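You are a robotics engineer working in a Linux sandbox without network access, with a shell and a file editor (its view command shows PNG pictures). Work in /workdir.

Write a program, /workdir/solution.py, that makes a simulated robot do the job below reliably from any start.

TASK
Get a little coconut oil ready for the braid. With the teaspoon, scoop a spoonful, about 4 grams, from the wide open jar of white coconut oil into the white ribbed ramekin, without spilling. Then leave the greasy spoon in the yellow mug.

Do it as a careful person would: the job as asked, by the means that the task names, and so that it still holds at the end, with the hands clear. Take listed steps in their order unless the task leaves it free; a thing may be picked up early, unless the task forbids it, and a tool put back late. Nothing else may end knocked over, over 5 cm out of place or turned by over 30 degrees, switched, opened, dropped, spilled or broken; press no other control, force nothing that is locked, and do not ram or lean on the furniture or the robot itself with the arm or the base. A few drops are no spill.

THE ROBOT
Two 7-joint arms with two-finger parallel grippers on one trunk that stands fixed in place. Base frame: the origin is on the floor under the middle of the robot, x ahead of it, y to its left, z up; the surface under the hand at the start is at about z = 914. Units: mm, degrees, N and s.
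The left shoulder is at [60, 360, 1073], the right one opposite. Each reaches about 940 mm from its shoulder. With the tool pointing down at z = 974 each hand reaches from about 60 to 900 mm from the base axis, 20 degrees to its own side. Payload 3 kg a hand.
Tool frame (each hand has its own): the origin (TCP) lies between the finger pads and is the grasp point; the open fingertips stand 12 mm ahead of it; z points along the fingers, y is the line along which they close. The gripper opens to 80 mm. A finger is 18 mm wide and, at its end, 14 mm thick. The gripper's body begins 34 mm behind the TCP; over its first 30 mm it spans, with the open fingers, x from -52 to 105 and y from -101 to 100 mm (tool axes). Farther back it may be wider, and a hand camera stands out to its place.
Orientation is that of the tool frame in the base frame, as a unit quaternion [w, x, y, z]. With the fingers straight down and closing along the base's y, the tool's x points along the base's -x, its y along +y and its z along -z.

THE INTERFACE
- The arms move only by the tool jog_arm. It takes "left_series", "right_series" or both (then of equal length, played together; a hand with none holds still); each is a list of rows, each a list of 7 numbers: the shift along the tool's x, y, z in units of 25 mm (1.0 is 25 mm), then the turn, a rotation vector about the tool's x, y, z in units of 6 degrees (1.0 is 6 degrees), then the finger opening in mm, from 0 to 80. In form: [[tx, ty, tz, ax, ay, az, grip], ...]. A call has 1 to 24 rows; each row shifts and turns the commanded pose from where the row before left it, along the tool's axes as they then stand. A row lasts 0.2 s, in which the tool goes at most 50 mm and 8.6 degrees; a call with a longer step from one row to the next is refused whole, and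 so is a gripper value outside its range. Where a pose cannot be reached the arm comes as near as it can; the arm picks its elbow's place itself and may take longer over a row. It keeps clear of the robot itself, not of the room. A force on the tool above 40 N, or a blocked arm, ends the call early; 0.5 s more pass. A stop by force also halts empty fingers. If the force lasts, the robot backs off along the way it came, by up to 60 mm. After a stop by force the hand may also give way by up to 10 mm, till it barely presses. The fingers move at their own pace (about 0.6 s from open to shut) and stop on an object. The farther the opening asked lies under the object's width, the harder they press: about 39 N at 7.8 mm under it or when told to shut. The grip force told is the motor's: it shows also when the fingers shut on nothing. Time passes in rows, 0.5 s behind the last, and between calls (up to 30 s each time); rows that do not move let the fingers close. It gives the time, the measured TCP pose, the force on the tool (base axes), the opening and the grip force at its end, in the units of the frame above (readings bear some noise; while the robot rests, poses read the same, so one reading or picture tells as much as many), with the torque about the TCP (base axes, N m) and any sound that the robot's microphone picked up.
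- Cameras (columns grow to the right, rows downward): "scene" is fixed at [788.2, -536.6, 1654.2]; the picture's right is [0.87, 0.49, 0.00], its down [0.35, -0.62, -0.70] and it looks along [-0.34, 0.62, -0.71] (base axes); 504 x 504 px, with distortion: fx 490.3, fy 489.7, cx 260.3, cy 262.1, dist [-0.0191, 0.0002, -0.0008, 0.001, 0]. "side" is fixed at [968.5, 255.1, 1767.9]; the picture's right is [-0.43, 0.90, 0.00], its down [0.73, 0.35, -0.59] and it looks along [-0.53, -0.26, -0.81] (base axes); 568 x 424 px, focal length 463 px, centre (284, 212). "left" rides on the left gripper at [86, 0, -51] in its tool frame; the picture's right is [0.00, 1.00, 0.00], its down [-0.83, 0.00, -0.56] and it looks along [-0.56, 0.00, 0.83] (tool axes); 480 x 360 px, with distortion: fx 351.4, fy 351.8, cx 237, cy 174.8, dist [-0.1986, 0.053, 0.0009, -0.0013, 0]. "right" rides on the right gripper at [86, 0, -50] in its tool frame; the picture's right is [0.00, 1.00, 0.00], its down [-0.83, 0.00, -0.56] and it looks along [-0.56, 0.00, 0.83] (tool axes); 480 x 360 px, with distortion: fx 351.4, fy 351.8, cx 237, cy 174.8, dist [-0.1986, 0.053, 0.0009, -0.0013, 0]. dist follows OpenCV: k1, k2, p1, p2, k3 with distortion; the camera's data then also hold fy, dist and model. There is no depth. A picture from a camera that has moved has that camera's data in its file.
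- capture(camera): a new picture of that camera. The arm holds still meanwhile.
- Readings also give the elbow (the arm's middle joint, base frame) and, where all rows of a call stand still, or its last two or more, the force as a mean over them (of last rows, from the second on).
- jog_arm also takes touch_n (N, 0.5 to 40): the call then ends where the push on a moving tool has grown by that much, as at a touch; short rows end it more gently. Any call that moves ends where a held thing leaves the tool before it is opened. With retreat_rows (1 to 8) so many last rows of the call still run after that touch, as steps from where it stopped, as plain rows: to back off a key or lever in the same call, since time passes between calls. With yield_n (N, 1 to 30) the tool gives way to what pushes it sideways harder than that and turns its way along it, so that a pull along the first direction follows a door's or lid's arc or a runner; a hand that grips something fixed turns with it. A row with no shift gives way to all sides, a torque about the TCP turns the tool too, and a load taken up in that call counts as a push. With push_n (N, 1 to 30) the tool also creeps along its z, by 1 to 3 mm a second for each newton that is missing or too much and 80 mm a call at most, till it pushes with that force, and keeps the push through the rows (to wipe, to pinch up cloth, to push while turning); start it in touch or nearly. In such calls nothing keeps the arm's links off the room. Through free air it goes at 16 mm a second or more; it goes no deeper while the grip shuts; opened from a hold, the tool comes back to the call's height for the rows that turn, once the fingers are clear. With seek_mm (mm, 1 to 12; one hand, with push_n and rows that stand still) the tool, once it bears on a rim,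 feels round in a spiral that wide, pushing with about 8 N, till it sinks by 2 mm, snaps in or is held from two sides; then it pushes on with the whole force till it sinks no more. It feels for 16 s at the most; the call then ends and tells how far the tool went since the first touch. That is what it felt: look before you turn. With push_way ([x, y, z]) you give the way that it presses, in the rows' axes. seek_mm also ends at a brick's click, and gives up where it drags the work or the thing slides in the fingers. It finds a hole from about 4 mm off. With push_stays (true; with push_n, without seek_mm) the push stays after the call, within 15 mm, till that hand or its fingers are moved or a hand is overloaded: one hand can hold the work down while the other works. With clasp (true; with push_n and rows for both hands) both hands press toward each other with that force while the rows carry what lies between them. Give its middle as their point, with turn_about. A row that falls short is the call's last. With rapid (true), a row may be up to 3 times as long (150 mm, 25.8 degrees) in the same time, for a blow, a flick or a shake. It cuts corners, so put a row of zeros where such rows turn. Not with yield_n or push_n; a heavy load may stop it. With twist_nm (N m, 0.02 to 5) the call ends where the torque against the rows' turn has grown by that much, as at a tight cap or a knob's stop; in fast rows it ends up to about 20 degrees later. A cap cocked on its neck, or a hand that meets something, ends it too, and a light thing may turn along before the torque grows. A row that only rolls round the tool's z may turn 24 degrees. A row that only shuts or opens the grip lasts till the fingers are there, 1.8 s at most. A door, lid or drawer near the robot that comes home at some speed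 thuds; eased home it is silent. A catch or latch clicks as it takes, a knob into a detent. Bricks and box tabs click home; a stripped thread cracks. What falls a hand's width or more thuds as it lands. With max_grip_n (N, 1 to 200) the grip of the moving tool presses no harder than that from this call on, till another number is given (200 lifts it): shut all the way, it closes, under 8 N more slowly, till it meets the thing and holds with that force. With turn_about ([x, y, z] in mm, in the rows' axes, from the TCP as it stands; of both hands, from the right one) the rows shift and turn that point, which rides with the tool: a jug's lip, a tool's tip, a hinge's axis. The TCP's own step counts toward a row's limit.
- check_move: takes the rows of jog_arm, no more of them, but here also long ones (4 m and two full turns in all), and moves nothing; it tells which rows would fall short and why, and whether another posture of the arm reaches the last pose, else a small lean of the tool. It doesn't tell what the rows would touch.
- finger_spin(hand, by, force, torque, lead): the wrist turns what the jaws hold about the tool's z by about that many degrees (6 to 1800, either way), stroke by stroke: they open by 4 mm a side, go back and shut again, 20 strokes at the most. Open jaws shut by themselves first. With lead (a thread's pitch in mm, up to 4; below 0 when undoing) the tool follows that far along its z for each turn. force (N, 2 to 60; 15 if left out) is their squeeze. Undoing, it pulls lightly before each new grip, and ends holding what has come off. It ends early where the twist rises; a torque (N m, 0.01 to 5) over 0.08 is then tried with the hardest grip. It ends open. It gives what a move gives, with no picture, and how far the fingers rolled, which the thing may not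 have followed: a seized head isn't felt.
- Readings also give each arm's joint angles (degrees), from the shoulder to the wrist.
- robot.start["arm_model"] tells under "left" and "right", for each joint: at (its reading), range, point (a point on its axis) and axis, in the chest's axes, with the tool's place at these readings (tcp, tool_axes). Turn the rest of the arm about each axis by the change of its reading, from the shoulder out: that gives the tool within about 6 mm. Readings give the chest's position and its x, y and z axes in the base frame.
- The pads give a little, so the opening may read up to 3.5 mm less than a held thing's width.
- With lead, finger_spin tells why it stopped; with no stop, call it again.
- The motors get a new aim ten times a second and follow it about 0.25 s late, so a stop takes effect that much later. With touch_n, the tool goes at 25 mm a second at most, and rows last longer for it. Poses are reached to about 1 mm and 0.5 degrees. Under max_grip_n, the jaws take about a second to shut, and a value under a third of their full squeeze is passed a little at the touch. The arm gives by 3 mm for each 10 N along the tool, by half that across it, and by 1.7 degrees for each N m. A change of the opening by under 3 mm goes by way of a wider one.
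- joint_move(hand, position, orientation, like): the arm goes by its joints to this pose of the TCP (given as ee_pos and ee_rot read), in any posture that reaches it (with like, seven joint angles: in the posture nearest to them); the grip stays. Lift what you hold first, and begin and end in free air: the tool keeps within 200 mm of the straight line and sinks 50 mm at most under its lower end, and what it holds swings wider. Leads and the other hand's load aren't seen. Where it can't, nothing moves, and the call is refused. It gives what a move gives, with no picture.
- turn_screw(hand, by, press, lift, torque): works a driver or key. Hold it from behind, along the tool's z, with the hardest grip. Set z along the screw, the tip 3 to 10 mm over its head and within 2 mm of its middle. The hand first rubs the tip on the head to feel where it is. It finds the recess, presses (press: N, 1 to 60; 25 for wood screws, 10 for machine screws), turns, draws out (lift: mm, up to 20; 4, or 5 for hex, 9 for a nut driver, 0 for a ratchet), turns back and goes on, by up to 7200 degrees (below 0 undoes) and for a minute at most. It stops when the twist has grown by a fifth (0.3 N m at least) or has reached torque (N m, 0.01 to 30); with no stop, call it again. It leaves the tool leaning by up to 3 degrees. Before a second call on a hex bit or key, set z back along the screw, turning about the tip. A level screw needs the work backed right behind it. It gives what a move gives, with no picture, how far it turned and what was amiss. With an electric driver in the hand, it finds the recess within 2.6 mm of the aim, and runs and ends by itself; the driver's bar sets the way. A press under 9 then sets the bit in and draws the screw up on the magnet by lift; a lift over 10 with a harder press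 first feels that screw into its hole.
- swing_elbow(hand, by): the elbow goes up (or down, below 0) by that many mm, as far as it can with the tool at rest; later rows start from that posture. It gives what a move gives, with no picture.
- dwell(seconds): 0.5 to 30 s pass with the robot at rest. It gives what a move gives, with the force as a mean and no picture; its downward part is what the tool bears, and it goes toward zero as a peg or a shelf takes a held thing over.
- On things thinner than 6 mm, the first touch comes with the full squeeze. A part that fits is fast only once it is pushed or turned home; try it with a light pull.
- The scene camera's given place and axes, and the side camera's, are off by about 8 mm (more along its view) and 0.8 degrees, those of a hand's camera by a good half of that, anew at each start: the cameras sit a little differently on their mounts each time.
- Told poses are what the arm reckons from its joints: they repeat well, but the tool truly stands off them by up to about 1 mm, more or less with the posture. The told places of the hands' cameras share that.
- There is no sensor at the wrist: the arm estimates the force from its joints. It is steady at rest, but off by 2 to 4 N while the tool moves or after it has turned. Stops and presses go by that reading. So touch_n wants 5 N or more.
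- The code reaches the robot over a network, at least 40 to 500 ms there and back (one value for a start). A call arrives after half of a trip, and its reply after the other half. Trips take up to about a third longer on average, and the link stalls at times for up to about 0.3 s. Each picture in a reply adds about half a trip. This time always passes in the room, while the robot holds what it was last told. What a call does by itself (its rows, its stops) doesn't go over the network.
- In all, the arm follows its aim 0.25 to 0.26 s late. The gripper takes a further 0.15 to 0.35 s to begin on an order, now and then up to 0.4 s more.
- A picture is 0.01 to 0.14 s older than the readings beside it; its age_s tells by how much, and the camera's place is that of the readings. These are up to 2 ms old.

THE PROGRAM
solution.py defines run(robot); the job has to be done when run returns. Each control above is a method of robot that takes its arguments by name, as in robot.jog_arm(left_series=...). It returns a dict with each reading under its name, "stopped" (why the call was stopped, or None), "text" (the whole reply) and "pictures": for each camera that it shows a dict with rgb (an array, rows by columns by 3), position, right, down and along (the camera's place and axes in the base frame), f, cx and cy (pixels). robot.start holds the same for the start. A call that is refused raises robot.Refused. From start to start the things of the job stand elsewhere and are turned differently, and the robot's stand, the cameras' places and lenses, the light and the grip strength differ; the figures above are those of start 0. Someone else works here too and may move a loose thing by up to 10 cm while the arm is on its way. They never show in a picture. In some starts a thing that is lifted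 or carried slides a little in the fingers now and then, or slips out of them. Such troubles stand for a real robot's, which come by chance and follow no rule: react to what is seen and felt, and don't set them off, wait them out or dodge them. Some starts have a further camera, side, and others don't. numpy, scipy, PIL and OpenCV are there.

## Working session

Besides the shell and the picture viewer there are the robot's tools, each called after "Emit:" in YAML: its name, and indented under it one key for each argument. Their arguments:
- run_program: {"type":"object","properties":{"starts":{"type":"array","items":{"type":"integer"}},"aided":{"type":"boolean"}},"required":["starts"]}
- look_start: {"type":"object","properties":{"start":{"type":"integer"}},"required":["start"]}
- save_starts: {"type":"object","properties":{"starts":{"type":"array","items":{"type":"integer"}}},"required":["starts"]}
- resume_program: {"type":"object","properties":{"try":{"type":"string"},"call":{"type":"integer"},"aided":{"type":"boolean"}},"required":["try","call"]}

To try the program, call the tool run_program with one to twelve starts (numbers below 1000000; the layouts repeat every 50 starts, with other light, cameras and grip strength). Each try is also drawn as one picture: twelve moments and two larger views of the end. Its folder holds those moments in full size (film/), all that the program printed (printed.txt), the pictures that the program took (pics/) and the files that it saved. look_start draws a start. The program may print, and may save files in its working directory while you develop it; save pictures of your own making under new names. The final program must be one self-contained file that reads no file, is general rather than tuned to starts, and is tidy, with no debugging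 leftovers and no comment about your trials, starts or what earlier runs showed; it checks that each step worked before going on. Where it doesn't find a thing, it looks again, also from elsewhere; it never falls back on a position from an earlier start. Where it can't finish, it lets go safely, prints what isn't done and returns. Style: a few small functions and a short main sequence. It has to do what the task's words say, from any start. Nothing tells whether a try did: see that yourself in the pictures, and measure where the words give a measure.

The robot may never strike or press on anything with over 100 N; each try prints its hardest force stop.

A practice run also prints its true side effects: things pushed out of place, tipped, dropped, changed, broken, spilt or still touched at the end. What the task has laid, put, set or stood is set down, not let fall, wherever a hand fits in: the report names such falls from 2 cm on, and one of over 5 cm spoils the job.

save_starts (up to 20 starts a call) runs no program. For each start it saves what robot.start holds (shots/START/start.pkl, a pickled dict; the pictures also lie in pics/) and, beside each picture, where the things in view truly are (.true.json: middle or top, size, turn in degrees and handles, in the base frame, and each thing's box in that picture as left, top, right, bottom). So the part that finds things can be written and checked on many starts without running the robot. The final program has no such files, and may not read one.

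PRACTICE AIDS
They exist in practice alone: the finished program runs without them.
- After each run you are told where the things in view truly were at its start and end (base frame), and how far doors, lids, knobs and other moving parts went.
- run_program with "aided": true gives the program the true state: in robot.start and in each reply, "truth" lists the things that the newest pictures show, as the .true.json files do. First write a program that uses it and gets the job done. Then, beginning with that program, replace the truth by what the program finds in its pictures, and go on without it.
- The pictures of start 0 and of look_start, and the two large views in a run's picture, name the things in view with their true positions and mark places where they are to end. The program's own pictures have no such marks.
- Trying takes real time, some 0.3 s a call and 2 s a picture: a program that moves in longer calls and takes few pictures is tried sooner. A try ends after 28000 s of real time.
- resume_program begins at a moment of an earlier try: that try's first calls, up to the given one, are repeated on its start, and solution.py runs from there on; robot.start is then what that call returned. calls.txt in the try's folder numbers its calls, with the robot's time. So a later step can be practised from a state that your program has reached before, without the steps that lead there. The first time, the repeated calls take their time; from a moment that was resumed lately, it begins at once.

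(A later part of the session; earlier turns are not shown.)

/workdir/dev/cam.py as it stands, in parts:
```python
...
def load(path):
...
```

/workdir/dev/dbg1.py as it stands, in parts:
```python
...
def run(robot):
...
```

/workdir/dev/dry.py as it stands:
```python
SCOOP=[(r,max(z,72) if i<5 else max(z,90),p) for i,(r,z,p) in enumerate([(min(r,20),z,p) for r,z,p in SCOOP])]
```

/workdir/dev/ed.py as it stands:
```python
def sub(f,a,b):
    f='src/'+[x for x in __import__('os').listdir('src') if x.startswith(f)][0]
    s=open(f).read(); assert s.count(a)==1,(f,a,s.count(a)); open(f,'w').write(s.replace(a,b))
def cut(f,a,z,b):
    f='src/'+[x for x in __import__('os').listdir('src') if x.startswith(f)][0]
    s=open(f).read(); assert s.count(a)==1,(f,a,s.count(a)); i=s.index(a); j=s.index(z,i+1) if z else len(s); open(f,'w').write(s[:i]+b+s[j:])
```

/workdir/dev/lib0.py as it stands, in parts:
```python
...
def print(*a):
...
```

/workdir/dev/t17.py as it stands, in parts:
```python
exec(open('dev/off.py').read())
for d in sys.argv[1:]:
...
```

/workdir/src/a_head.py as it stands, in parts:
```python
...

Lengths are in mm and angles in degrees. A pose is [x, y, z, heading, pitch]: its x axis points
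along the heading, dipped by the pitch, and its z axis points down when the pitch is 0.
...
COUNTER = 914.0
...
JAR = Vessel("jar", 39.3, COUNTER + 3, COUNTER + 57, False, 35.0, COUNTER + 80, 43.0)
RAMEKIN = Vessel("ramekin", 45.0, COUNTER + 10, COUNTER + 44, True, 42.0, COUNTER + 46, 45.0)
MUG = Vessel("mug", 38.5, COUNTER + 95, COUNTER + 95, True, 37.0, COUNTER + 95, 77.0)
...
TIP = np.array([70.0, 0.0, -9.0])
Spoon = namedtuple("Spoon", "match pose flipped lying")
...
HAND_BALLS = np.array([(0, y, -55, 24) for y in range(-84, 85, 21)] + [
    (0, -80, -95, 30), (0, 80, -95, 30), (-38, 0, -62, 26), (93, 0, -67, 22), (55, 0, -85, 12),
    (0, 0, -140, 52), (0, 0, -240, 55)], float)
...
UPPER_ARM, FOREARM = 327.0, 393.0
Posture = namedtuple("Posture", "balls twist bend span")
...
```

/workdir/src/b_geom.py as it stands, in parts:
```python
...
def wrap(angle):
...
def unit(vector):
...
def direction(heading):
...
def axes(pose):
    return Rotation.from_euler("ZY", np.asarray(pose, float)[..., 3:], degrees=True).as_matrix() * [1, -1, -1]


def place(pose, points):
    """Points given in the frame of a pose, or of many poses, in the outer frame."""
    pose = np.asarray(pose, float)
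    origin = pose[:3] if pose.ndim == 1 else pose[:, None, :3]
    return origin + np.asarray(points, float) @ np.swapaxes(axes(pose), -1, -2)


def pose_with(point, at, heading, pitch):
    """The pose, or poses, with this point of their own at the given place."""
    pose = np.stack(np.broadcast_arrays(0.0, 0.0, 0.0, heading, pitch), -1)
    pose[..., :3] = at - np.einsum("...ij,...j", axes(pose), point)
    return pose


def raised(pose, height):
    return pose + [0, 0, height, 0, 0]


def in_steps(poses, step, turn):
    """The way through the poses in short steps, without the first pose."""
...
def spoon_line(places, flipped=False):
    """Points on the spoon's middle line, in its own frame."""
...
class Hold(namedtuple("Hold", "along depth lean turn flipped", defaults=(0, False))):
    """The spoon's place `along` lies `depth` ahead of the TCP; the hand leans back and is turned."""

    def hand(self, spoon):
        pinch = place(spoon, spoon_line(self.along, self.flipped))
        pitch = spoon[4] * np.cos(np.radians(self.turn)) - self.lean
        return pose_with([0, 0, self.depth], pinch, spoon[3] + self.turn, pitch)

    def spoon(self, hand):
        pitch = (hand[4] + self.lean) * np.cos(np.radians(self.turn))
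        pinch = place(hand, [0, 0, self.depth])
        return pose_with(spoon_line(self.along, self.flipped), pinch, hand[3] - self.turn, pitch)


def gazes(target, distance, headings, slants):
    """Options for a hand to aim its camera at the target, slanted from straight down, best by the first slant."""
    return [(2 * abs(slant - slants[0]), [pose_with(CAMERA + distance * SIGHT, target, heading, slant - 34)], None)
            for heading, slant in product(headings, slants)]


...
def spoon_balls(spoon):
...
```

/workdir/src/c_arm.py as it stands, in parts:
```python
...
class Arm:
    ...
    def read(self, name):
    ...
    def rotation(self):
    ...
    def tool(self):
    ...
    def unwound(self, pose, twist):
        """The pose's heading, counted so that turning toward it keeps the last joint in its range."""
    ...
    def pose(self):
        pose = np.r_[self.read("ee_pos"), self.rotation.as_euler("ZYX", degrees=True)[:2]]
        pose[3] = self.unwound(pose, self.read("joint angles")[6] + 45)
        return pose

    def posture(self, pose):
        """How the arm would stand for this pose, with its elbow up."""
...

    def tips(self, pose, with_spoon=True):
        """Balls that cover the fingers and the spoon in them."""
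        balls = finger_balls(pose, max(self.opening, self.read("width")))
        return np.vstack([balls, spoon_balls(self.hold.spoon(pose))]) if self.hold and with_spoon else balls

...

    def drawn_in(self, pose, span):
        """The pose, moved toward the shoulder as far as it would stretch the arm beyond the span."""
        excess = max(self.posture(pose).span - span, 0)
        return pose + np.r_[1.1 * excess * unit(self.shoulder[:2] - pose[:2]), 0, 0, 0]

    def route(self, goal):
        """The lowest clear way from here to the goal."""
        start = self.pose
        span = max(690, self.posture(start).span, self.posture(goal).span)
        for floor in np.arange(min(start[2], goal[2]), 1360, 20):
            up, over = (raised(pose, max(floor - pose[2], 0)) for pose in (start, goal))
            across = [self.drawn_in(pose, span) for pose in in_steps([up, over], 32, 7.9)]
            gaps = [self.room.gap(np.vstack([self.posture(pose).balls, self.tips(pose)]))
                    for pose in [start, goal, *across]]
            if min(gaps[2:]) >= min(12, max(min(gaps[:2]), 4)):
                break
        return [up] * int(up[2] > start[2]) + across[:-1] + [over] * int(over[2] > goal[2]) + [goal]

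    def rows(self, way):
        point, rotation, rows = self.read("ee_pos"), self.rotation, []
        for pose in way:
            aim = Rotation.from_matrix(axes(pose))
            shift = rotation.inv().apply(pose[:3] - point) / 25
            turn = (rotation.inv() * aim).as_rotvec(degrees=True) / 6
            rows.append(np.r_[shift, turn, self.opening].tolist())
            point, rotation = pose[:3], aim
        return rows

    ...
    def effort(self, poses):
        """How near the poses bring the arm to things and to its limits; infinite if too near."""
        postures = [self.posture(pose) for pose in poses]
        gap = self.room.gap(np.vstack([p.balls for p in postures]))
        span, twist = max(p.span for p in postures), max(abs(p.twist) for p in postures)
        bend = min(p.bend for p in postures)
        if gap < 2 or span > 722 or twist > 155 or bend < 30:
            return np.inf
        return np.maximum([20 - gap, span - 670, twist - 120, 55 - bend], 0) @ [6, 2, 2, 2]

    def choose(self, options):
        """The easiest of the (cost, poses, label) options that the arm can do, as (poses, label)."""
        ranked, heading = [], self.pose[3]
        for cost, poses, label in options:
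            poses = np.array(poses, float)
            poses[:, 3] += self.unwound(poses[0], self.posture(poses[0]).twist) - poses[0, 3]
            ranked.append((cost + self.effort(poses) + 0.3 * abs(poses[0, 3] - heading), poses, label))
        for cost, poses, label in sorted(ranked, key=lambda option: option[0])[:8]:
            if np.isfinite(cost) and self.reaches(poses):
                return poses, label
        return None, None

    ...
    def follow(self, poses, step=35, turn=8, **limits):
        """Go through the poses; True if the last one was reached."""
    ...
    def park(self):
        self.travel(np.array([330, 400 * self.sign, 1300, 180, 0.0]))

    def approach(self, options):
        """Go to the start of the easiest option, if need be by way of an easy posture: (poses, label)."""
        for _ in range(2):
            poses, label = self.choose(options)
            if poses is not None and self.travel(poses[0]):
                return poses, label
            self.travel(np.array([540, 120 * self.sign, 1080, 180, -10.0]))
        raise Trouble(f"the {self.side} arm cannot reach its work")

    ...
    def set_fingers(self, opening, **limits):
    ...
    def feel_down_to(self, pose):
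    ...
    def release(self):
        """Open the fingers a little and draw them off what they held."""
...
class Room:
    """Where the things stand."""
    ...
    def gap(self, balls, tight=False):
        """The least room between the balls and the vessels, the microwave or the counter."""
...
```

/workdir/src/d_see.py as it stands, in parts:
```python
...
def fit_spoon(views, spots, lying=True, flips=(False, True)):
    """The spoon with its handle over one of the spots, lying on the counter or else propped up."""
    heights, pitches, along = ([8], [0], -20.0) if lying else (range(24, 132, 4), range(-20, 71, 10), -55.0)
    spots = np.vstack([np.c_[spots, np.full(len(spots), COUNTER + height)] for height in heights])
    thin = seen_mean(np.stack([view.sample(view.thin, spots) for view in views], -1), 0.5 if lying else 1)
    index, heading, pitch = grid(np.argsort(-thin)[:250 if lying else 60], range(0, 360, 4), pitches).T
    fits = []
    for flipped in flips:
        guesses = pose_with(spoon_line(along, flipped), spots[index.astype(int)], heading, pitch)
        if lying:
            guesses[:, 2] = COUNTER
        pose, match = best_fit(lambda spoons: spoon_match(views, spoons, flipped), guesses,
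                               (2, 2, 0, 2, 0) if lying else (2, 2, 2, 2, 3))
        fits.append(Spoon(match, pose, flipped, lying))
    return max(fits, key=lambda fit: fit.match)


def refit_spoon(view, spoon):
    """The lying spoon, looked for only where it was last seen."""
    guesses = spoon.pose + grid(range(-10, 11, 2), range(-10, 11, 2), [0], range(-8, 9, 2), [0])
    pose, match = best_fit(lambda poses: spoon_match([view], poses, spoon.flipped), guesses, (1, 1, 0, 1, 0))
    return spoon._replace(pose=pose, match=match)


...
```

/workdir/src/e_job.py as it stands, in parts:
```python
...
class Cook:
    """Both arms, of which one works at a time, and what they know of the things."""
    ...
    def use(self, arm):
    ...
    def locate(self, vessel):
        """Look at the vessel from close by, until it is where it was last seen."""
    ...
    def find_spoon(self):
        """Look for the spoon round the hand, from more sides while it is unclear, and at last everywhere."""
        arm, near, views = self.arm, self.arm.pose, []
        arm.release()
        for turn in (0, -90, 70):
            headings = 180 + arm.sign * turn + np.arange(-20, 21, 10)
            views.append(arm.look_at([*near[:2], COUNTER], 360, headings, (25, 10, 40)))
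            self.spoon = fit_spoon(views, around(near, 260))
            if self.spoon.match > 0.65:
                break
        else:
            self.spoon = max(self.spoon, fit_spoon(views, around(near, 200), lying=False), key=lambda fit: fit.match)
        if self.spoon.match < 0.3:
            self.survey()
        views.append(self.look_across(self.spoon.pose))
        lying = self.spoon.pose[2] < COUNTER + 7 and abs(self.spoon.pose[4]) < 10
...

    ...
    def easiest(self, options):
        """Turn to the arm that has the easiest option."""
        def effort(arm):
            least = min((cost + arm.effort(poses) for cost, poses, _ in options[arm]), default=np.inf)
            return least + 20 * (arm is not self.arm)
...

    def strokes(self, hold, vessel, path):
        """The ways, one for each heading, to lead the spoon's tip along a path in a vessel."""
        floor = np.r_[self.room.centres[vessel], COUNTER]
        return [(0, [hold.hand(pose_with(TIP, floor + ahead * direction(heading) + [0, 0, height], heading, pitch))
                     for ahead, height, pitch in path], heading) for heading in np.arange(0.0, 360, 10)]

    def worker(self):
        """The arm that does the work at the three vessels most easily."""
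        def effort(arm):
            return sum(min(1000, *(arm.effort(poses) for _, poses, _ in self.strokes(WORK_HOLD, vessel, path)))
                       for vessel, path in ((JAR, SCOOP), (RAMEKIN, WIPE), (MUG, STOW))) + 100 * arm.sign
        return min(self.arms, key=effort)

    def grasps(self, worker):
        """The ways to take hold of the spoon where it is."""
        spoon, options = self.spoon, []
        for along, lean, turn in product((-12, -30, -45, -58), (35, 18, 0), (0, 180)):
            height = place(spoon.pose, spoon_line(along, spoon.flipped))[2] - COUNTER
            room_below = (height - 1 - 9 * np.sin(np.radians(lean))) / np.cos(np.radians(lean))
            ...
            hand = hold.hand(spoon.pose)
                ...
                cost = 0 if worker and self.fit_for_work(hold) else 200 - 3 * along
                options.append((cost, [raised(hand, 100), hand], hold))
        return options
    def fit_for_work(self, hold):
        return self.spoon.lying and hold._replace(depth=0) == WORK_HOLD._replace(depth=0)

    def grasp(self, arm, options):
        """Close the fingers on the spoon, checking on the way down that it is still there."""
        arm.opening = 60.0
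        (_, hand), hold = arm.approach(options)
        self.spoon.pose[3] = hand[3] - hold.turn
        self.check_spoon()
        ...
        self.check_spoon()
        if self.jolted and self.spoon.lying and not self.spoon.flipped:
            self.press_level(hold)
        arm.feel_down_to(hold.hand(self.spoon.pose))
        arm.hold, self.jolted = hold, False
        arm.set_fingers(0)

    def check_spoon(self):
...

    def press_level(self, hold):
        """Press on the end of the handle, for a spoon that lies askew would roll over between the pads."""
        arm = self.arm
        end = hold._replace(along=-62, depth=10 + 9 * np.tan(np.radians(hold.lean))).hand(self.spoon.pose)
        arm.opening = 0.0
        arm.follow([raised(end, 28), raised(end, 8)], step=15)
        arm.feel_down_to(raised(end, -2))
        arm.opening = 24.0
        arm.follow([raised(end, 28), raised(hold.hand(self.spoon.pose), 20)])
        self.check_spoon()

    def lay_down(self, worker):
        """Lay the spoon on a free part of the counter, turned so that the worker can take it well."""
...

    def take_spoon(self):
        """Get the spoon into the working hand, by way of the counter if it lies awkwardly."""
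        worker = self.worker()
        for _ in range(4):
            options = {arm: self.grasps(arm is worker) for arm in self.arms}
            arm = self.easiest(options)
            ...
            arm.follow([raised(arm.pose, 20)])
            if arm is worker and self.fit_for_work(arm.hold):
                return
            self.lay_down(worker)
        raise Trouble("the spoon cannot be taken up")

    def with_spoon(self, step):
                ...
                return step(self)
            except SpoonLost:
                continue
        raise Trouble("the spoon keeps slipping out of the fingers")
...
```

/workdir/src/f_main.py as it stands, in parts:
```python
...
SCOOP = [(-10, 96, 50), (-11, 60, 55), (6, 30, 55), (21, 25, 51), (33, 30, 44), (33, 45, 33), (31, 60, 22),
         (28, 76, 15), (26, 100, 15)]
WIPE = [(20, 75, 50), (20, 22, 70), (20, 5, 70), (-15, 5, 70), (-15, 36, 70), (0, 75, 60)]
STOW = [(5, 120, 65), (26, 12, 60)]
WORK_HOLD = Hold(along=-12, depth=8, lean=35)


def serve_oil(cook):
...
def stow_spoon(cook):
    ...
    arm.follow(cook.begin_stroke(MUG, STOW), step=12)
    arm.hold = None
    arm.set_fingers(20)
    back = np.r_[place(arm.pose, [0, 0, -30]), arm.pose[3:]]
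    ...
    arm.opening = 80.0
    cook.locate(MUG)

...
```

```bash
cd /workdir && python - <<'E'
exec(open('dev/ed.py').read())
cut('e','''        arm = self.arm
        end = hold._replace''','''        arm.follow([raised(end, 28), raised(end, 8)]''','''        arm, spoon = self.arm, self.spoon.pose
        end = pose_with([-9, 0, 12], place(spoon, spoon_line(-62)), *hold.hand(spoon)[3:])
        arm.set_fingers(0)
''')
sub('e','raised(hold.hand(self.spoon.pose), 20)])\n        self.check_spoon()\n\n    def lay','raised(hold.hand(spoon), 20)])\n        self.check_spoon()\n\n    def lay')
sub('e','''        return self.spoon.lying and hold._replace(depth=0) == WORK_HOLD._replace(depth=0)''','''        return self.spoon.lying and hold._replace(depth=WORK_HOLD.depth) in (WORK_HOLD, TURNING_HOLD)''')
cut('e','    def lay_down','    def take_spoon','''    def free_places(self, worker):
        """Poses for the spoon on the open counter, with a cost that is low if the worker can take it well there."""
        for x, y, heading in product((540, 600), range(-40, 281, 40), range(0, 360, 30)):
            spoon = np.array([x, y, COUNTER, heading, 0])
            if self.room.gap(spoon_balls(raised(spoon, 45))) > 35:
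                way = sum(np.linalg.norm(spoon[:2] - end[:2]) for end in (self.arm.pose, self.room.centres[JAR]))
                yield min(worker.effort([WORK_HOLD.hand(spoon)]), 300) + 0.1 * way, spoon

    def lay_down(self, worker):
        arm, hold = self.arm, self.arm.hold
        poses, spoon = arm.approach([(cost, [raised(hold.hand(spoon), 20), hold.hand(spoon)], spoon)
                                     for cost, spoon in self.free_places(worker)])
        arm.feel_down_to(poses[1])
        arm.release()
        if self.spoon.lying:
            self.spoon = self.spoon._replace(pose=spoon)
        else:
            self.find_spoon()

    def turn_over(self):
        """Stand the spoon on its tip past upright, then lower the handle, which pivots in a light grip."""
        arm, hold = self.arm, self.arm.hold

        def lowering(spoon):
            tip = np.r_[place(spoon, TIP)[:2], COUNTER]
            for height, pitch in ((12, 70), (0, 70), (0, 55), (0, 40), (2, 20), (8, 4)):
                pinch = place(pose_with(TIP, tip + [0, 0, height], spoon[3], pitch), spoon_line(hold.along))
                yield pose_with([0, 0, hold.depth], pinch, spoon[3] + 180, pitch / 70 * (110 - hold.lean))

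        poses, _ = arm.approach([(cost, list(lowering(spoon)), None) for cost, spoon in self.free_places(arm)])
        arm.follow(poses[1:], step=8, turn=5, max_grip_n=5)
        arm.release()
        self.find_spoon()

''')
sub('e','''            if arm is worker and self.fit_for_work(arm.hold):
                return
            self.lay_down(worker)
''','''            if arm is not worker or not self.fit_for_work(arm.hold):
                self.lay_down(worker)
            elif arm.hold.flipped:
                self.turn_over()
            else:
                return
''')
sub('e','for _ in range(4):\n            options','for _ in range(7):\n            options')
sub('e','''        arm.hold, self.jolted = hold, False
        arm.set_fingers(0)''','''        arm.hold, self.jolted = hold, False
        arm.set_fingers(0, max_grip_n=200)''')
sub('e','''        arm.release()
        for turn in''','''        for turn in''')
sub('e','''            except SpoonLost:
                continue''','''            except SpoonLost:
                self.arm.release()''')
sub('f','''WORK_HOLD = Hold(along=-12, depth=8, lean=35)
''','''WORK_HOLD = Hold(along=-12, depth=8, lean=35)
TURNING_HOLD = WORK_HOLD._replace(along=-45, flipped=True)
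''')
cut('f','''    arm.hold = None
''','''    cook.locate(MUG)''','''    arm.release()
''')
E
cat > dev/mock.py <<'E'
"""kinematic mock with perfect perception, for the logic and the planner"""
import sys,pickle,glob,json,traceback
exec(''.join(open(f).read() for f in sorted(glob.glob('src/*.py'))))
np.set_printoptions(precision=0,suppress=True,linewidth=200)
S0=pickle.load(open('shots/0/start.pkl','rb'))
class Refused(Exception): pass
class FakeView:
    def __init__(s,*a): pass
    def set_mount(s,m): pass
View=FakeView
camera_mount=lambda *a:None; aligned_mount=lambda *a:None
fit_vessel=lambda views,v,g:(W['c'][v],0.8); microwave_front=lambda v:W['mw']
def fit_spoon(*a,**k): return Spoon(0.8,W['spoon'].copy(),W['flipped'],W['spoon'][2]<920)
def refit_spoon(v,s):
    p=W['spoon'].copy(); p[3]=s.pose[3]+wrap(p[3]-s.pose[3]); return s._replace(pose=p,match=0.8)
fit_hold=lambda v,h,hold:(hold,0.7)
class Robot:
    Refused=Refused
    def __init__(s): s.start=dict(S0); s.st=dict(S0); s.n=0; s.rows=0
    def capture(s,camera): return {'pictures':{camera:None}}
    def dwell(s,**k): return s.st
    def go(s,kw,move):
        side='left' if 'left_series' in kw else 'right'; rows=kw[side+'_series']; arm=W['cook'].arms[side=='right']
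        if not 1<=len(rows)<=24: raise Refused('rows')
        p=np.array(s.st[side+'_ee_pos']); R=Rotation.from_quat(np.roll(s.st[side+'_ee_rot'],-1)); short=False; q7=s.st[side+'_joint angles'][6]
        for r in np.array(rows):
            if move and (np.linalg.norm(r[:3])>2 or np.linalg.norm(r[3:6])*6>8.6): raise Refused('long')
            p=p+R.apply(r[:3]*25); R=R*Rotation.from_rotvec(r[3:6]*6,degrees=True)
            pose=np.r_[p,R.as_euler('ZYX',degrees=True)[:2]]; po=arm.posture(pose)
            if po.span>724: short=True
            if move:
                W['gap']=min(W['gap'],W['room'].gap(po.balls)); W['span']=max(W['span'],po.span); W['bend']=min(W['bend'],po.bend)
                q7+=wrap(po.twist-45-q7); W['twist']=max(W['twist'],abs(q7+45))
        if not move: return {side+' hand would fall short':1} if short else {}
        s.rows+=len(rows)+4; g=rows[-1][6]
        s.st=dict(s.st,**{side+'_ee_pos':p,side+'_ee_rot':np.roll(R.as_quat(),1),side+'_width':max(g,6) if arm.hold else g,side+'_joint angles':[0]*6+[q7],'stopped':None})
        if arm.hold: W['spoon']=arm.hold.spoon(pose)
        if kw.get('max_grip_n',200)<10:
            W['flipped']=False; W['spoon']=pose_with(spoon_line(-45),np.r_[pose[:2],917],pose[3]+180,0.); W['spoon'][2]=914
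        return s.st
    def jog_arm(s,**kw): return s.go(kw,True)
    def check_move(s,**kw): return s.go(kw,False)
_i=Cook.__init__
def i(c,r): W['cook']=c; _i(c,r)
Cook.__init__=i
for n in ('grasp','lay_down','turn_over','drag_clear'):
    if hasattr(Cook,n):
        def w(c,*a,f=getattr(Cook,n),n=n): W['log']+=n[0]+c.arm.side[0].upper()+' '; return f(c,*a)
        setattr(Cook,n,w)
def layout(k):
    T={}
    for f in glob.glob(f'shots/{k}/pics/*.true.json'):
        for t in json.load(open(f))['things']: T[t['name']]=t
    c={JAR:np.array(T['coconut oil jar']['centre'][:2]),RAMEKIN:np.array(T['oil dish']['centre'][:2]),MUG:np.array(T['mug']['centre'][:2])-18.5*direction(float(T['mug']['yaw']))[:2]}
    mw=[t['centre'][1] for n,t in T.items() if ' key' in n]
    return dict(c=c,mw=mw[0] if mw else -398,spoon=np.r_[T['teaspoon']['centre'][:2],914,T['teaspoon']['yaw'],0],flipped=False)
def trial(L,name):
    global W
    W=dict(L,gap=99,span=0,twist=0,bend=180,log=''); W['room']=Room(); W['room'].centres=dict(L['c']); W['room'].microwave=L['mw']; r=Robot()
    try: run(r)
    except Exception: traceback.print_exc()
    print(name,W['log'],W['cook'].arm.side,f"gap {W['gap']:.0f} span {W['span']:.0f} twist {W['twist']:.0f} bend {W['bend']:.0f} t {r.rows*0.2:.0f}",flush=True)
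if __name__=='__main__':
    for k in sys.argv[2:]: trial(dict(layout(int(k)),flipped=sys.argv[1]=='f'),k)
E
time (python dev/mock.py n $(seq 0 19) > tmp/a.txt & python dev/mock.py f $(seq 0 2 19) > tmp/b.txt; wait); cat tmp/a.txt tmp/b.txt
```

```text
0 gL lL gR  right gap 8 span 690 twist 120 bend 53 t 98
1 gL lL gR  right gap 8 span 670 twist 106 bend 57 t 93
2 gR lR gR  right gap 8 span 690 twist 106 bend 45 t 87
3 gL lL gR  right gap 8 span 701 twist 115 bend 57 t 101
4 gL lL gR  right gap 8 span 690 twist 106 bend 58 t 94
5 gR lR gR  right gap 8 span 683 twist 106 bend 54 t 84
6 gL lL gR  right gap 8 span 675 twist 126 bend 51 t 99
7 gR lR gR  right gap 8 span 702 twist 142 bend 56 t 97
8 gL lL gR  right gap 8 span 678 twist 139 bend 56 t 91
9 gR  right gap 8 span 690 twist 106 bend 40 t 74
10 gR lR gR  right gap 8 span 690 twist 129 bend 50 t 86
Not done: the right arm cannot reach its work.
11 gR  right gap 23 span 709 twist 143 bend 57 t 58
12 gL lL gR  right gap 8 span 719 twist 129 bend 62 t 98
13 gL lL gR  right gap 8 span 670 twist 106 bend 55 t 94
14 gL lL gR  right gap 8 span 679 twist 106 bend 60 t 93
15 gR  right gap 8 span 670 twist 140 bend 41 t 71
16 gL lL gR  right gap 7 span 671 twist 106 bend 60 t 93
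17 gR lR gR  right gap 8 span 702 twist 122 bend 55 t 98
18 gR  right gap 8 span 690 twist 145 bend 31 t 80
19 gL lL gR  right gap 8 span 670 twist 119 bend 53 t 97
0 gL lL gR tR gR  right gap -5 span 690 twist 125 bend 32 t 132
2 gR lR gR tR gR  right gap 8 span 702 twist 146 bend 46 t 119
4 gL lL gR tR gR  right gap 8 span 702 twist 143 bend 52 t 128
6 gL lL gR tR gR  right gap 8 span 710 twist 127 bend 51 t 130
8 gL lL gR tR gR  right gap 8 span 709 twist 139 bend 43 t 125
10 gR lR gR tR gR  right gap 8 span 697 twist 131 bend 32 t 121
12 gL lL gR tR gR  right gap 2 span 719 twist 128 bend 26 t 133
14 gL lL gR tR gR  right gap 8 span 679 twist 135 bend 49 t 124
16 gL lL gR tR gR  right gap 7 span 688 twist 135 bend 53 t 127
18 gR tR gR  right gap -15 span 690 twist 147 bend 32 t 115
real	0m48.528s
user	1m22.191s
sys	0m0.170s
```

```bash
cd /workdir && cat > dev/t19.py <<'E'
__name__='x'
exec(open('dev/mock.py').read())
for k in range(20):
    W=layout(k); c=Cook(Robot()); c.room.centres=W['c']; c.room.microwave=W['mw']+3
    print(k,*W['c'].values(),W['mw'],*[[ '%.0f@%d'%min((a.effort(p),h) for _,p,h in c.strokes(WORK_HOLD,v,path)) for v,path in ((JAR,SCOOP),(RAMEKIN,WIPE),(MUG,STOW))] for a in c.arms[::-1]])
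E
python dev/t19.py | tr -d "'" ; cat > dev/t20.py <<'E'
__name__='x'
exec(open('dev/mock.py').read())
_f=Arm.follow
def f(a,poses,*p,**k):
    g=W['gap']; s=a.pose; r=_f(a,poses,*p,**k)
    if W['gap']<min(g,2): print(W['gap'],s,poses[-1],[x.name for x in traceback.extract_stack()][-5:-1])
    return r
Arm.follow=f
for k in (0,18): trial(dict(layout(k),flipped=True),k)
E
python dev/t20.py
```

```text
0 [ 437. -127.] [ 645. -184.] [760. -24.] -398.0 [0@280, 0@270, 73@250] [0@0, 95@90, 84@140]
1 [ 426. -108.] [529.  11.] [ 627. -154.] -398.0 [0@290, 0@0, 73@350] [0@10, 0@0, 73@190]
2 [645.  59.] [628. -73.] [ 646. -203.] -348.0 [0@310, 31@340, 73@350] [0@30, 43@40, 104@140]
3 [ 729. -105.] [ 592. -136.] [ 759. -306.] -398.0 [0@290, 0@270, 73@130] [inf@0, 0@50, inf@0]
4 [387.  11.] [565. -63.] [698.  63.] -348.0 [0@300, 0@0, 73@170] [0@10, 18@90, 73@70]
5 [495. -29.] [ 777. -179.] [ 623. -150.] -398.0 [0@280, 31@250, 73@350] [0@20, inf@0, 73@190]
6 [ 607. -233.] [ 738. -149.] [ 579. -366.] -448.0 [0@300, 0@260, 95@120] [inf@0, inf@0, inf@0]
7 [ 647. -116.] [685.  39.] [ 634. -274.] -348.0 [0@140, 4@160, 105@120] [59@50, 0@50, inf@0]
8 [502. -60.] [ 702. -106.] [ 686. -251.] -448.0 [0@280, 40@130, 73@310] [0@10, 88@100, inf@0]
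9 [ 443. -182.] [539. -17.] [ 774. -124.] -398.0 [0@280, 0@0, 73@250] [0@0, 0@0, inf@0]
10 [581. -67.] [745. -94.] [ 579. -195.] -398.0 [0@150, 0@260, 73@350] [0@10, inf@0, 73@190]
11 [ 614. -159.] [820. -18.] [ 743. -240.] -348.0 [0@140, inf@0, 75@130] [65@40, inf@0, inf@0]
12 [744.   7.] [ 573. -152.] [ 750. -126.] -398.0 [98@320, 0@320, 73@270] [85@60, 0@50, 157@140]
13 [ 477. -171.] [659.   6.] [ 633. -163.] -348.0 [0@280, 7@310, 73@350] [0@30, 0@50, 73@100]
14 [486. -48.] [668. -10.] [ 632. -139.] -398.0 [0@280, 46@160, 73@350] [0@10, 0@50, 73@190]
15 [640. -60.] [ 660. -215.] [ 514. -176.] -448.0 [0@150, 0@300, 73@350] [0@20, inf@0, 73@50]
16 [ 570. -207.] [649. -24.] [ 742. -247.] -398.0 [0@260, 0@270, 73@250] [72@40, 0@50, inf@0]
17 [517. -37.] [778. -56.] [ 831. -282.] -398.0 [0@280, 61@150, 73@140] [0@20, inf@0, inf@0]
18 [541. -70.] [ 778. -130.] [ 672. -284.] -398.0 [0@150, 16@150, 79@130] [0@10, inf@0, inf@0]
19 [ 449. -212.] [494. -55.] [ 714. -105.] -448.0 [0@270, 0@0, 73@270] [0@0, 0@0, 89@140]
-3.564583983134767 [548.  65. 950. 120. -35.] [571.  26. 939. 120. -35.] ['take_spoon', 'w', 'grasp', 'press_level']
-4.76725658361778 [571.  26. 939. 120. -35.] [571.  26. 929. 120. -35.] ['w', 'grasp', 'press_level', 'feel_down_to']
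0 gL lL gR tR gR  right gap -5 span 690 twist 125 bend 32 t 132
-5.876299093240643 [548. 105. 950. 120. -35.] [571.  66. 939. 120. -35.] ['take_spoon', 'w', 'grasp', 'press_level']
-15.023510401680229 [571.  66. 939. 120. -35.] [571.  66. 929. 120. -35.] ['w', 'grasp', 'press_level', 'feel_down_to']
18 gR tR gR  right gap -15 span 690 twist 147 bend 32 t 115
```

```bash
cd /workdir && cat > dev/t21.py <<'E'
__name__='x'
exec(open('dev/mock.py').read())
A=[]
for k in range(20):
    L=layout(k); T={}
    for f in glob.glob(f'shots/{k}/pics/*.true.json'):
        for t in json.load(open(f))['things']: T[t['name']]=t
    off=np.array(T['oil brush']['centre'][:2])-[920,165]
    A.append(np.r_[off,L['c'][JAR]-off,L['c'][RAMEKIN]-off,np.array(T['mug']['centre'][:2])-off,L['spoon'][:2]-off])
A=np.array(A); print(A); print(A.min(0)); print(A.max(0)); print([np.sort(np.linalg.norm(A[:,i:i+2]-A[:,j:j+2],axis=1))[:3] for i,j in ((2,4),(2,6),(4,6),(2,8),(4,8),(6,8))])
E
python dev/t21.py
```

```text
Traceback (most recent call last):
  File "/workdir/dev/t21.py", line 8, in <module>
    off=np.array(T['oil brush']['centre'][:2])-[920,165]
                 ~^^^^^^^^^^^^^
KeyError: 'oil brush'
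```

```bash
cd /workdir && sed -i "s/    off=np.array(T\['oil brush'\].*/    off=[np.array(T[n]['centre'][:2])-p for n,p in (('oil brush',[920,165]),('melting dish',[945,275]),('coconut oil lid',[860,400]),('pizza key',[503,-398]),('popcorn key',[545,-398])) if n in T][0]/" dev/t21.py && python dev/t21.py
```

```text
Traceback (most recent call last):
  File "/workdir/dev/t21.py", line 8, in <module>
    off=[np.array(T[n]['centre'][:2])-p for n,p in (('oil brush',[920,165]),('melting dish',[945,275]),('coconut oil lid',[860,400]),('pizza key',[503,-398]),('popcorn key',[545,-398])) if n in T][0]
        ~~~~~~~~~~~~~~~~~~~~~~~~~~~~~~~~~~~~~~~~~~~~~~~~~~~~~~~~~~~~~~~~~~~~~~~~~~~~~~~~~~~~~~~~~~~~~~~~~~~~~~~~~~~~~~~~~~~~~~~~~~~~~~~~~~~~~~~~~~~~~~~~~~~~~~~~~~~~~~~~~~~~~~~~~~~~~~~~~~~~~~~~~~~~^^^
IndexError: list index out of range
```

```bash
cd /workdir && sed -i "s/ if n in T\]\[0\]/ if n in T]\n    if not off: continue\n    off=off[0]/" dev/t21.py && python dev/t21.py
```

```text
[[   0.    0.  437. -127.  645. -184.  769.  -40.  614.  263.]
 [ -50.    0.  476. -108.  579.   11.  661. -145.  627.  419.]
 [   0.   50.  645.    9.  628. -123.  654. -269.  467.  226.]
 [  50.    0.  679. -105.  542. -136.  721. -292.  586.  366.]
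 [ -50.   50.  437.  -39.  615. -113.  730.   10.  602.  321.]
 [   0.    0.  495.  -29.  777. -179.  609. -163.  527.  153.]
 [   0.  -50.  607. -183.  738.  -99.  561. -312.  576.  308.]
 [   0.   50.  647. -166.  685.  -11.  630. -306.  536.  175.]
 [  50.  -50.  452.  -10.  652.  -56.  655. -201.  515.  319.]
 [   0.    0.  443. -182.  539.  -17.  772. -142.  581.  320.]
 [   0.    0.  581.  -67.  745.  -94.  561. -190.  503.  282.]
 [  50.   50.  564. -209.  770.  -68.  706. -277.  615.  142.]
 [   0.    0.  744.    7.  573. -152.  768. -123.  654.  305.]
 [   0.   50.  477. -221.  659.  -44.  628. -195.  573.  298.]
 [  50.    0.  436.  -48.  618.  -10.  574. -156.  640.  369.]
 [ -50.  -50.  690.  -10.  710. -165.  565. -144.  521.  127.]
 [   0.    0.  570. -207.  649.  -24.  746. -265.  622.  435.]
 [  50.    0.  467.  -37.  728.  -56.  767. -269.  509.  113.]
 [   0.  -50.  449. -162.  494.   -5.  732.  -51.  638.  245.]]
[ -50.  -50.  436. -221.  494. -184.  561. -312.  467.  113.]
[ 50.  50. 744.   9. 777.  11. 772.  10. 654. 435.]
[array([133., 140., 156.]), array([125., 132., 137.]), array([145., 147., 148.]), array([156., 185., 218.]), array([238., 261., 277.]), array([275., 311., 326.])]
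```

```bash
cd /workdir && python - <<'E'
exec(open('dev/ed.py').read())
cut('a','Lengths are in mm','"""\nfrom','''Lengths are in mm and angles in degrees. A pose is [x, y, z, heading, pitch, bank]: its x axis
points along the heading, dipped by the pitch, and its z axis down, swung aside by the bank.
''')
sub('b','''    return Rotation.from_euler("ZY", np.asarray(pose, float)[..., 3:], degrees=True).as_matrix() * [1, -1, -1]''','''    return Rotation.from_euler("ZXY", pose[..., [3, 5, 4]], degrees=True).as_matrix() * [1, -1, -1]''')
sub('b','''    pose = np.asarray(pose, float)
    origin''','''    origin''')
sub('b','def pose_with(point, at, heading, pitch):','def pose_with(point, at, heading, pitch=0, bank=0):')
sub('b','heading, pitch), -1)','heading, pitch, bank), -1)')
sub('b','[0, 0, height, 0, 0]','[0, 0, height, 0, 0, 0]')
cut('b','    def hand(self','def gazes','''    def hand(self, spoon):
        pinch = place(spoon, [spoon_line(self.along, self.flipped)])[..., 0, :]
        pitch, bank = spoon[..., 4:].T * np.cos(np.radians(self.turn))
        return pose_with([0, 0, self.depth], pinch, spoon[..., 3] + self.turn, pitch - self.lean, bank)

    def spoon(self, hand):
        pinch, same = place(hand, [0, 0, self.depth]), np.cos(np.radians(self.turn))
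        return pose_with(spoon_line(self.along, self.flipped), pinch, hand[3] - self.turn,
                         same * (hand[4] + self.lean), same * hand[5])


''')
cut('c','''        pose = np.r_[self.read("ee_pos"), self.rotation.as_euler''','    def tips','''        angles = Rotation.from_matrix(self.tool.axes * [1, -1, -1]).as_euler("ZXY", degrees=True)
        pose = np.r_[self.read("ee_pos"), angles[[0, 2, 1]]]
        pose[3] = self.unwound(pose, self.read("joint angles")[6] + 45)
        return pose

    def posture(self, poses):
        """How the arm would stand for each of the poses, with its elbow up."""
        poses = np.atleast_2d(poses)
        x, y, z = np.moveaxis(axes(poses), -1, 0)
        flange, elbow = poses[:, :3] - 207 * z, self.shoulder
        for _ in range(3):
            offset = unit(np.cross(z, np.cross(elbow - flange, z)))
            wrist = flange + 88 * offset
            span = np.linalg.norm(wrist - self.shoulder, axis=1, keepdims=True)
            out = (wrist - self.shoulder) / span
            ahead = np.minimum((UPPER_ARM ** 2 - FOREARM ** 2 + span ** 2) / (2 * span), UPPER_ARM)
            up = np.sqrt(UPPER_ARM ** 2 - ahead ** 2) * unit([0, 0, 1] - out * out[:, 2:])
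            elbow = self.shoulder + ahead * out + up
        forearm = np.vstack([wrist + share * (elbow - wrist) for share in (0, 0.25, 0.5, 0.75)])
        hand = np.c_[np.vstack(place(poses, HAND_BALLS[:, :3])), np.tile(HAND_BALLS[:, 3], len(poses))]
        twist = np.degrees(np.arctan2(np.sum(offset * y, 1), np.sum(offset * x, 1)))
        bend = np.degrees(np.arccos(np.sum(unit(wrist - elbow) * z, 1)))
        return Posture(np.vstack([hand, np.insert(forearm, 3, 75, 1)]), wrap(self.sign * twist + 45), bend, span[:, 0])

''')
cut('c','    def drawn_in','    def rows','''    def route(self, goal):
        """The lowest clear way to the goal, bent toward the shoulder where it would overstretch the arm."""
        start = self.pose
        span = max(690, *self.posture([start, goal]).span)
        margin = np.clip(self.gap([start, goal]), 4, 12)
        for floor in np.arange(min(start[2], goal[2]), 1360, 20):
            up, over = (raised(pose, max(floor - pose[2], 0)) for pose in (start, goal))
            across = np.array(in_steps([up, over], 32, 7.9))
            excess = np.maximum(self.posture(across).span - span, 0)
            across[:, :2] += 1.1 * excess[:, None] * unit(self.shoulder[:2] - across[:, :2])
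            if self.gap(across) >= margin:
                break
        return [up] * int(up[2] > start[2]) + list(across) + [goal] * int(over[2] > goal[2])

    def gap(self, poses):
        return self.room.gap(np.vstack([self.posture(poses).balls, *map(self.tips, poses)]))

''')
cut('c','''        postures = [self.posture(pose)''','        if gap < 2','''        posture = self.posture(poses)
        gap, span = self.room.gap(posture.balls), posture.span.max()
        twist, bend = np.abs(posture.twist).max(), posture.bend.min()
''')
sub('c','self.posture(poses[0]).twist)','self.posture(poses[0]).twist[0])')
sub('c','np.array([330, 400 * self.sign, 1300, 180, 0.0])','np.array([330.0, 400 * self.sign, 1300, 180, 0, 0])')
sub('c','np.array([540, 120 * self.sign, 1080, 180, -10.0])','np.array([540.0, 120 * self.sign, 1080, 180, -10, 0])')
sub('d','(2, 2, 0, 2, 0) if lying else (2, 2, 2, 2, 3)','(2, 2, 0, 2, 0, 0) if lying else (2, 2, 2, 2, 3, 0)')
sub('d','range(-8, 9, 2), [0])','range(-8, 9, 2), [0], [0])')
sub('d','(1, 1, 0, 1, 0))','(1, 1, 0, 1, 0, 0))')
cut('e','    def strokes','    def worker','''    def strokes(self, hold, vessel, path):
        """The ways to lead the spoon's tip along a path in a vessel. Banking lets the hand reach farther."""
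        ahead, height, pitch = np.transpose(path)
        for heading, bank in product(np.arange(0.0, 360, 10), range(-18, 19, 6)):
            tips = np.c_[self.room.centres[vessel] + np.outer(ahead, direction(heading)[:2]), COUNTER + height]
            yield 10 * abs(bank), hold.hand(pose_with(TIP, tips, heading, pitch, bank)), (heading, bank)

''')
cut('e','''            return sum(min(1000''','''        return min(self.arms, key=effort)''','''            return 100 * arm.sign + sum(min(1000, arm.least_effort(self.strokes(WORK_HOLD, vessel, path)))
                                        for vessel, path in ((JAR, SCOOP), (RAMEKIN, WIPE), (MUG, STOW)))
''')
cut('e','''        def effort(arm):
            least''','    def strokes','''        return self.use(min(self.arms, key=lambda arm: arm.least_effort(options[arm]) + 20 * (arm is not self.arm)))

''')
sub('c','''    def choose(''','''    def least_effort(self, options):
        return min((cost + self.effort(poses) for cost, poses, _ in options), default=np.inf)

    def choose(''')
sub('e','''                options.append((cost, [raised(hand, 100), hand], hold))''','''                options.append((cost + 60 * askew, [raised(hand, 100), hand], hold))
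                if askew:
                    options.append((cost, [raised(hand, 100), hand, self.on_handle_end(hold)], hold))''')
sub('e','''        spoon, options = self.spoon, []
''','''        spoon, options = self.spoon, []
        askew = self.jolted and spoon.lying and not spoon.flipped
''')
sub('e','''        (_, hand), hold = arm.approach(options)
        self.spoon.pose[3] = hand[3] - hold.turn''','''        (_, hand, *press), hold = arm.approach(options)
        self.spoon.pose[3] = hand[3] - hold.turn''')
sub('e','if self.jolted and self.spoon.lying and not self.spoon.flipped:','if press:')
sub('e','''    def press_level(''','''    def on_handle_end(self, hold):
        return pose_with([-9, 0, 12], place(self.spoon.pose, spoon_line(-62)), *hold.hand(self.spoon.pose)[3:])

    def press_level(''')
cut('e','''        arm, spoon = self.arm, self.spoon.pose
''','        arm.set_fingers(0)\n','''        arm, end = self.arm, self.on_handle_end(hold)
''')
sub('e','raised(hold.hand(spoon), 20)])\n        self.check','raised(hold.hand(self.spoon.pose), 20)])\n        self.check')
sub('e','np.array([x, y, COUNTER, heading, 0])','np.array([x, y, COUNTER, heading, 0, 0])')
for f,prs in (('dev/mock.py',[("np.r_[p,R.as_euler('ZYX',degrees=True)[:2]]; po=arm.posture(pose)","np.r_[p,Rotation.from_matrix(R.as_matrix()*[1,-1,-1]).as_euler('ZXY',degrees=True)[[0,2,1]]]; po=arm.posture(pose); po=Posture(po.balls,*[x[0] for x in po[1:]])"),("T['teaspoon']['yaw'],0]","T['teaspoon']['yaw'],0,0]")]),
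  ('dev/off.py',[("R.as_euler('ZYX',degrees=True)[:2]]","Rotation.from_matrix(R.as_matrix()*[1,-1,-1]).as_euler('ZXY',degrees=True)[[0,2,1]]]")])):
    s=open(f).read()
    for a,b in prs: assert a in s,a; s=s.replace(a,b)
    open(f,'w').write(s)
E
cat > dev/t22.py <<'E'
__name__='x'
exec(open('dev/mock.py').read())
def rnd(seed):
    g=np.random.default_rng(seed); off=g.choice([-50,0,50],2)
    while True:
        c=g.uniform([430,-315],[780,15],(3,2)); 
        if min(np.linalg.norm(a-b) for a,b in combinations(c,2))>122 and c[:2,1].min()>-240: break
    return dict(c=dict(zip((JAR,RAMEKIN,MUG),c+off)),mw=-398+off[1]+3,spoon=np.r_[g.uniform([460,110],[660,440])+off,914,g.uniform(-180,180),0,0],flipped=False)
if len(sys.argv)>2:
  for k in range(int(sys.argv[1]),int(sys.argv[2])):
    L=rnd(k); trial(L,f"{k} {np.array(list(L['c'].values())).ravel()} {L['mw']} {L['spoon'][[0,1,3]]}")
E
time (python dev/t22.py 0 40 > tmp/a.txt 2>&1 & python dev/t22.py 40 75 > tmp/b.txt 2>&1; python dev/mock.py f 0 11 12 18; wait); cat tmp/a.txt tmp/b.txt | grep -A1 "Not done\|Error\|gap -\|gap [0-3] \|span 72[3-9]\|span 7[3-9]\|twist 1[6-9]"
```

```text
0 gL lL gR tR gR  right gap 5 span 690 twist 125 bend 32 t 126
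11 gR tR gR  right gap 8 span 710 twist 142 bend 29 t 113
12 gL lL gR tR gR  right gap 2 span 719 twist 128 bend 26 t 127
18 gR tR gR  right gap 8 span 690 twist 147 bend 32 t 109
Not done: the right arm cannot reach its work.
5 [ 821.   31.  775. -136.  653.  -42.] -345 [522. 343. -82.] gL lL gR  right gap 21 span 681 twist 106 bend 58 t 63
real	2m26.506s
user	4m43.469s
sys	0m0.303s
```

```bash
cd /workdir && sed -i 's/range(-18, 19, 6)/range(-24, 25, 8)/' src/e_job.py && python dev/t22.py 5 6 && cat > dev/flip.py <<'E'
_take=Cook.take_spoon; _done=[]
def _t(c):
    t=SPY[0].start['truth']; j=[x for x in t if x['name']=='coconut oil jar'][0]['centre']
    if not _done and int(j[0]) in FLIP:
        _done.append(1); w=c.worker()
        for k in range(2):
            H=WORK_HOLD._replace(along=-45,depth=13); hand=H.hand(c.spoon.pose); o=[(0,[raised(hand,100),hand],H)]
            if w.least_effort(o)<150: break
            options={a:c.grasps(False) for a in c.arms}; a=c.easiest(options); c.grasp(a,options[a]); a.follow([raised(a.pose,20)]); c.lay_down(w)
        c.grasp(c.use(w),o); w.follow([raised(w.pose,20)]); c.turn_over()
    _take(c)
Cook.take_spoon=_t
FLIP=(495,607)
E
cat src/*.py dev/dbg1.py dev/dry.py dev/flip.py > solution.py && python -c "import solution"
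```

```text
5 [ 821.   31.  775. -136.  653.  -42.] -345 [522. 343. -82.] gL lL gR  right gap 3 span 718 twist 106 bend 39 t 96
```

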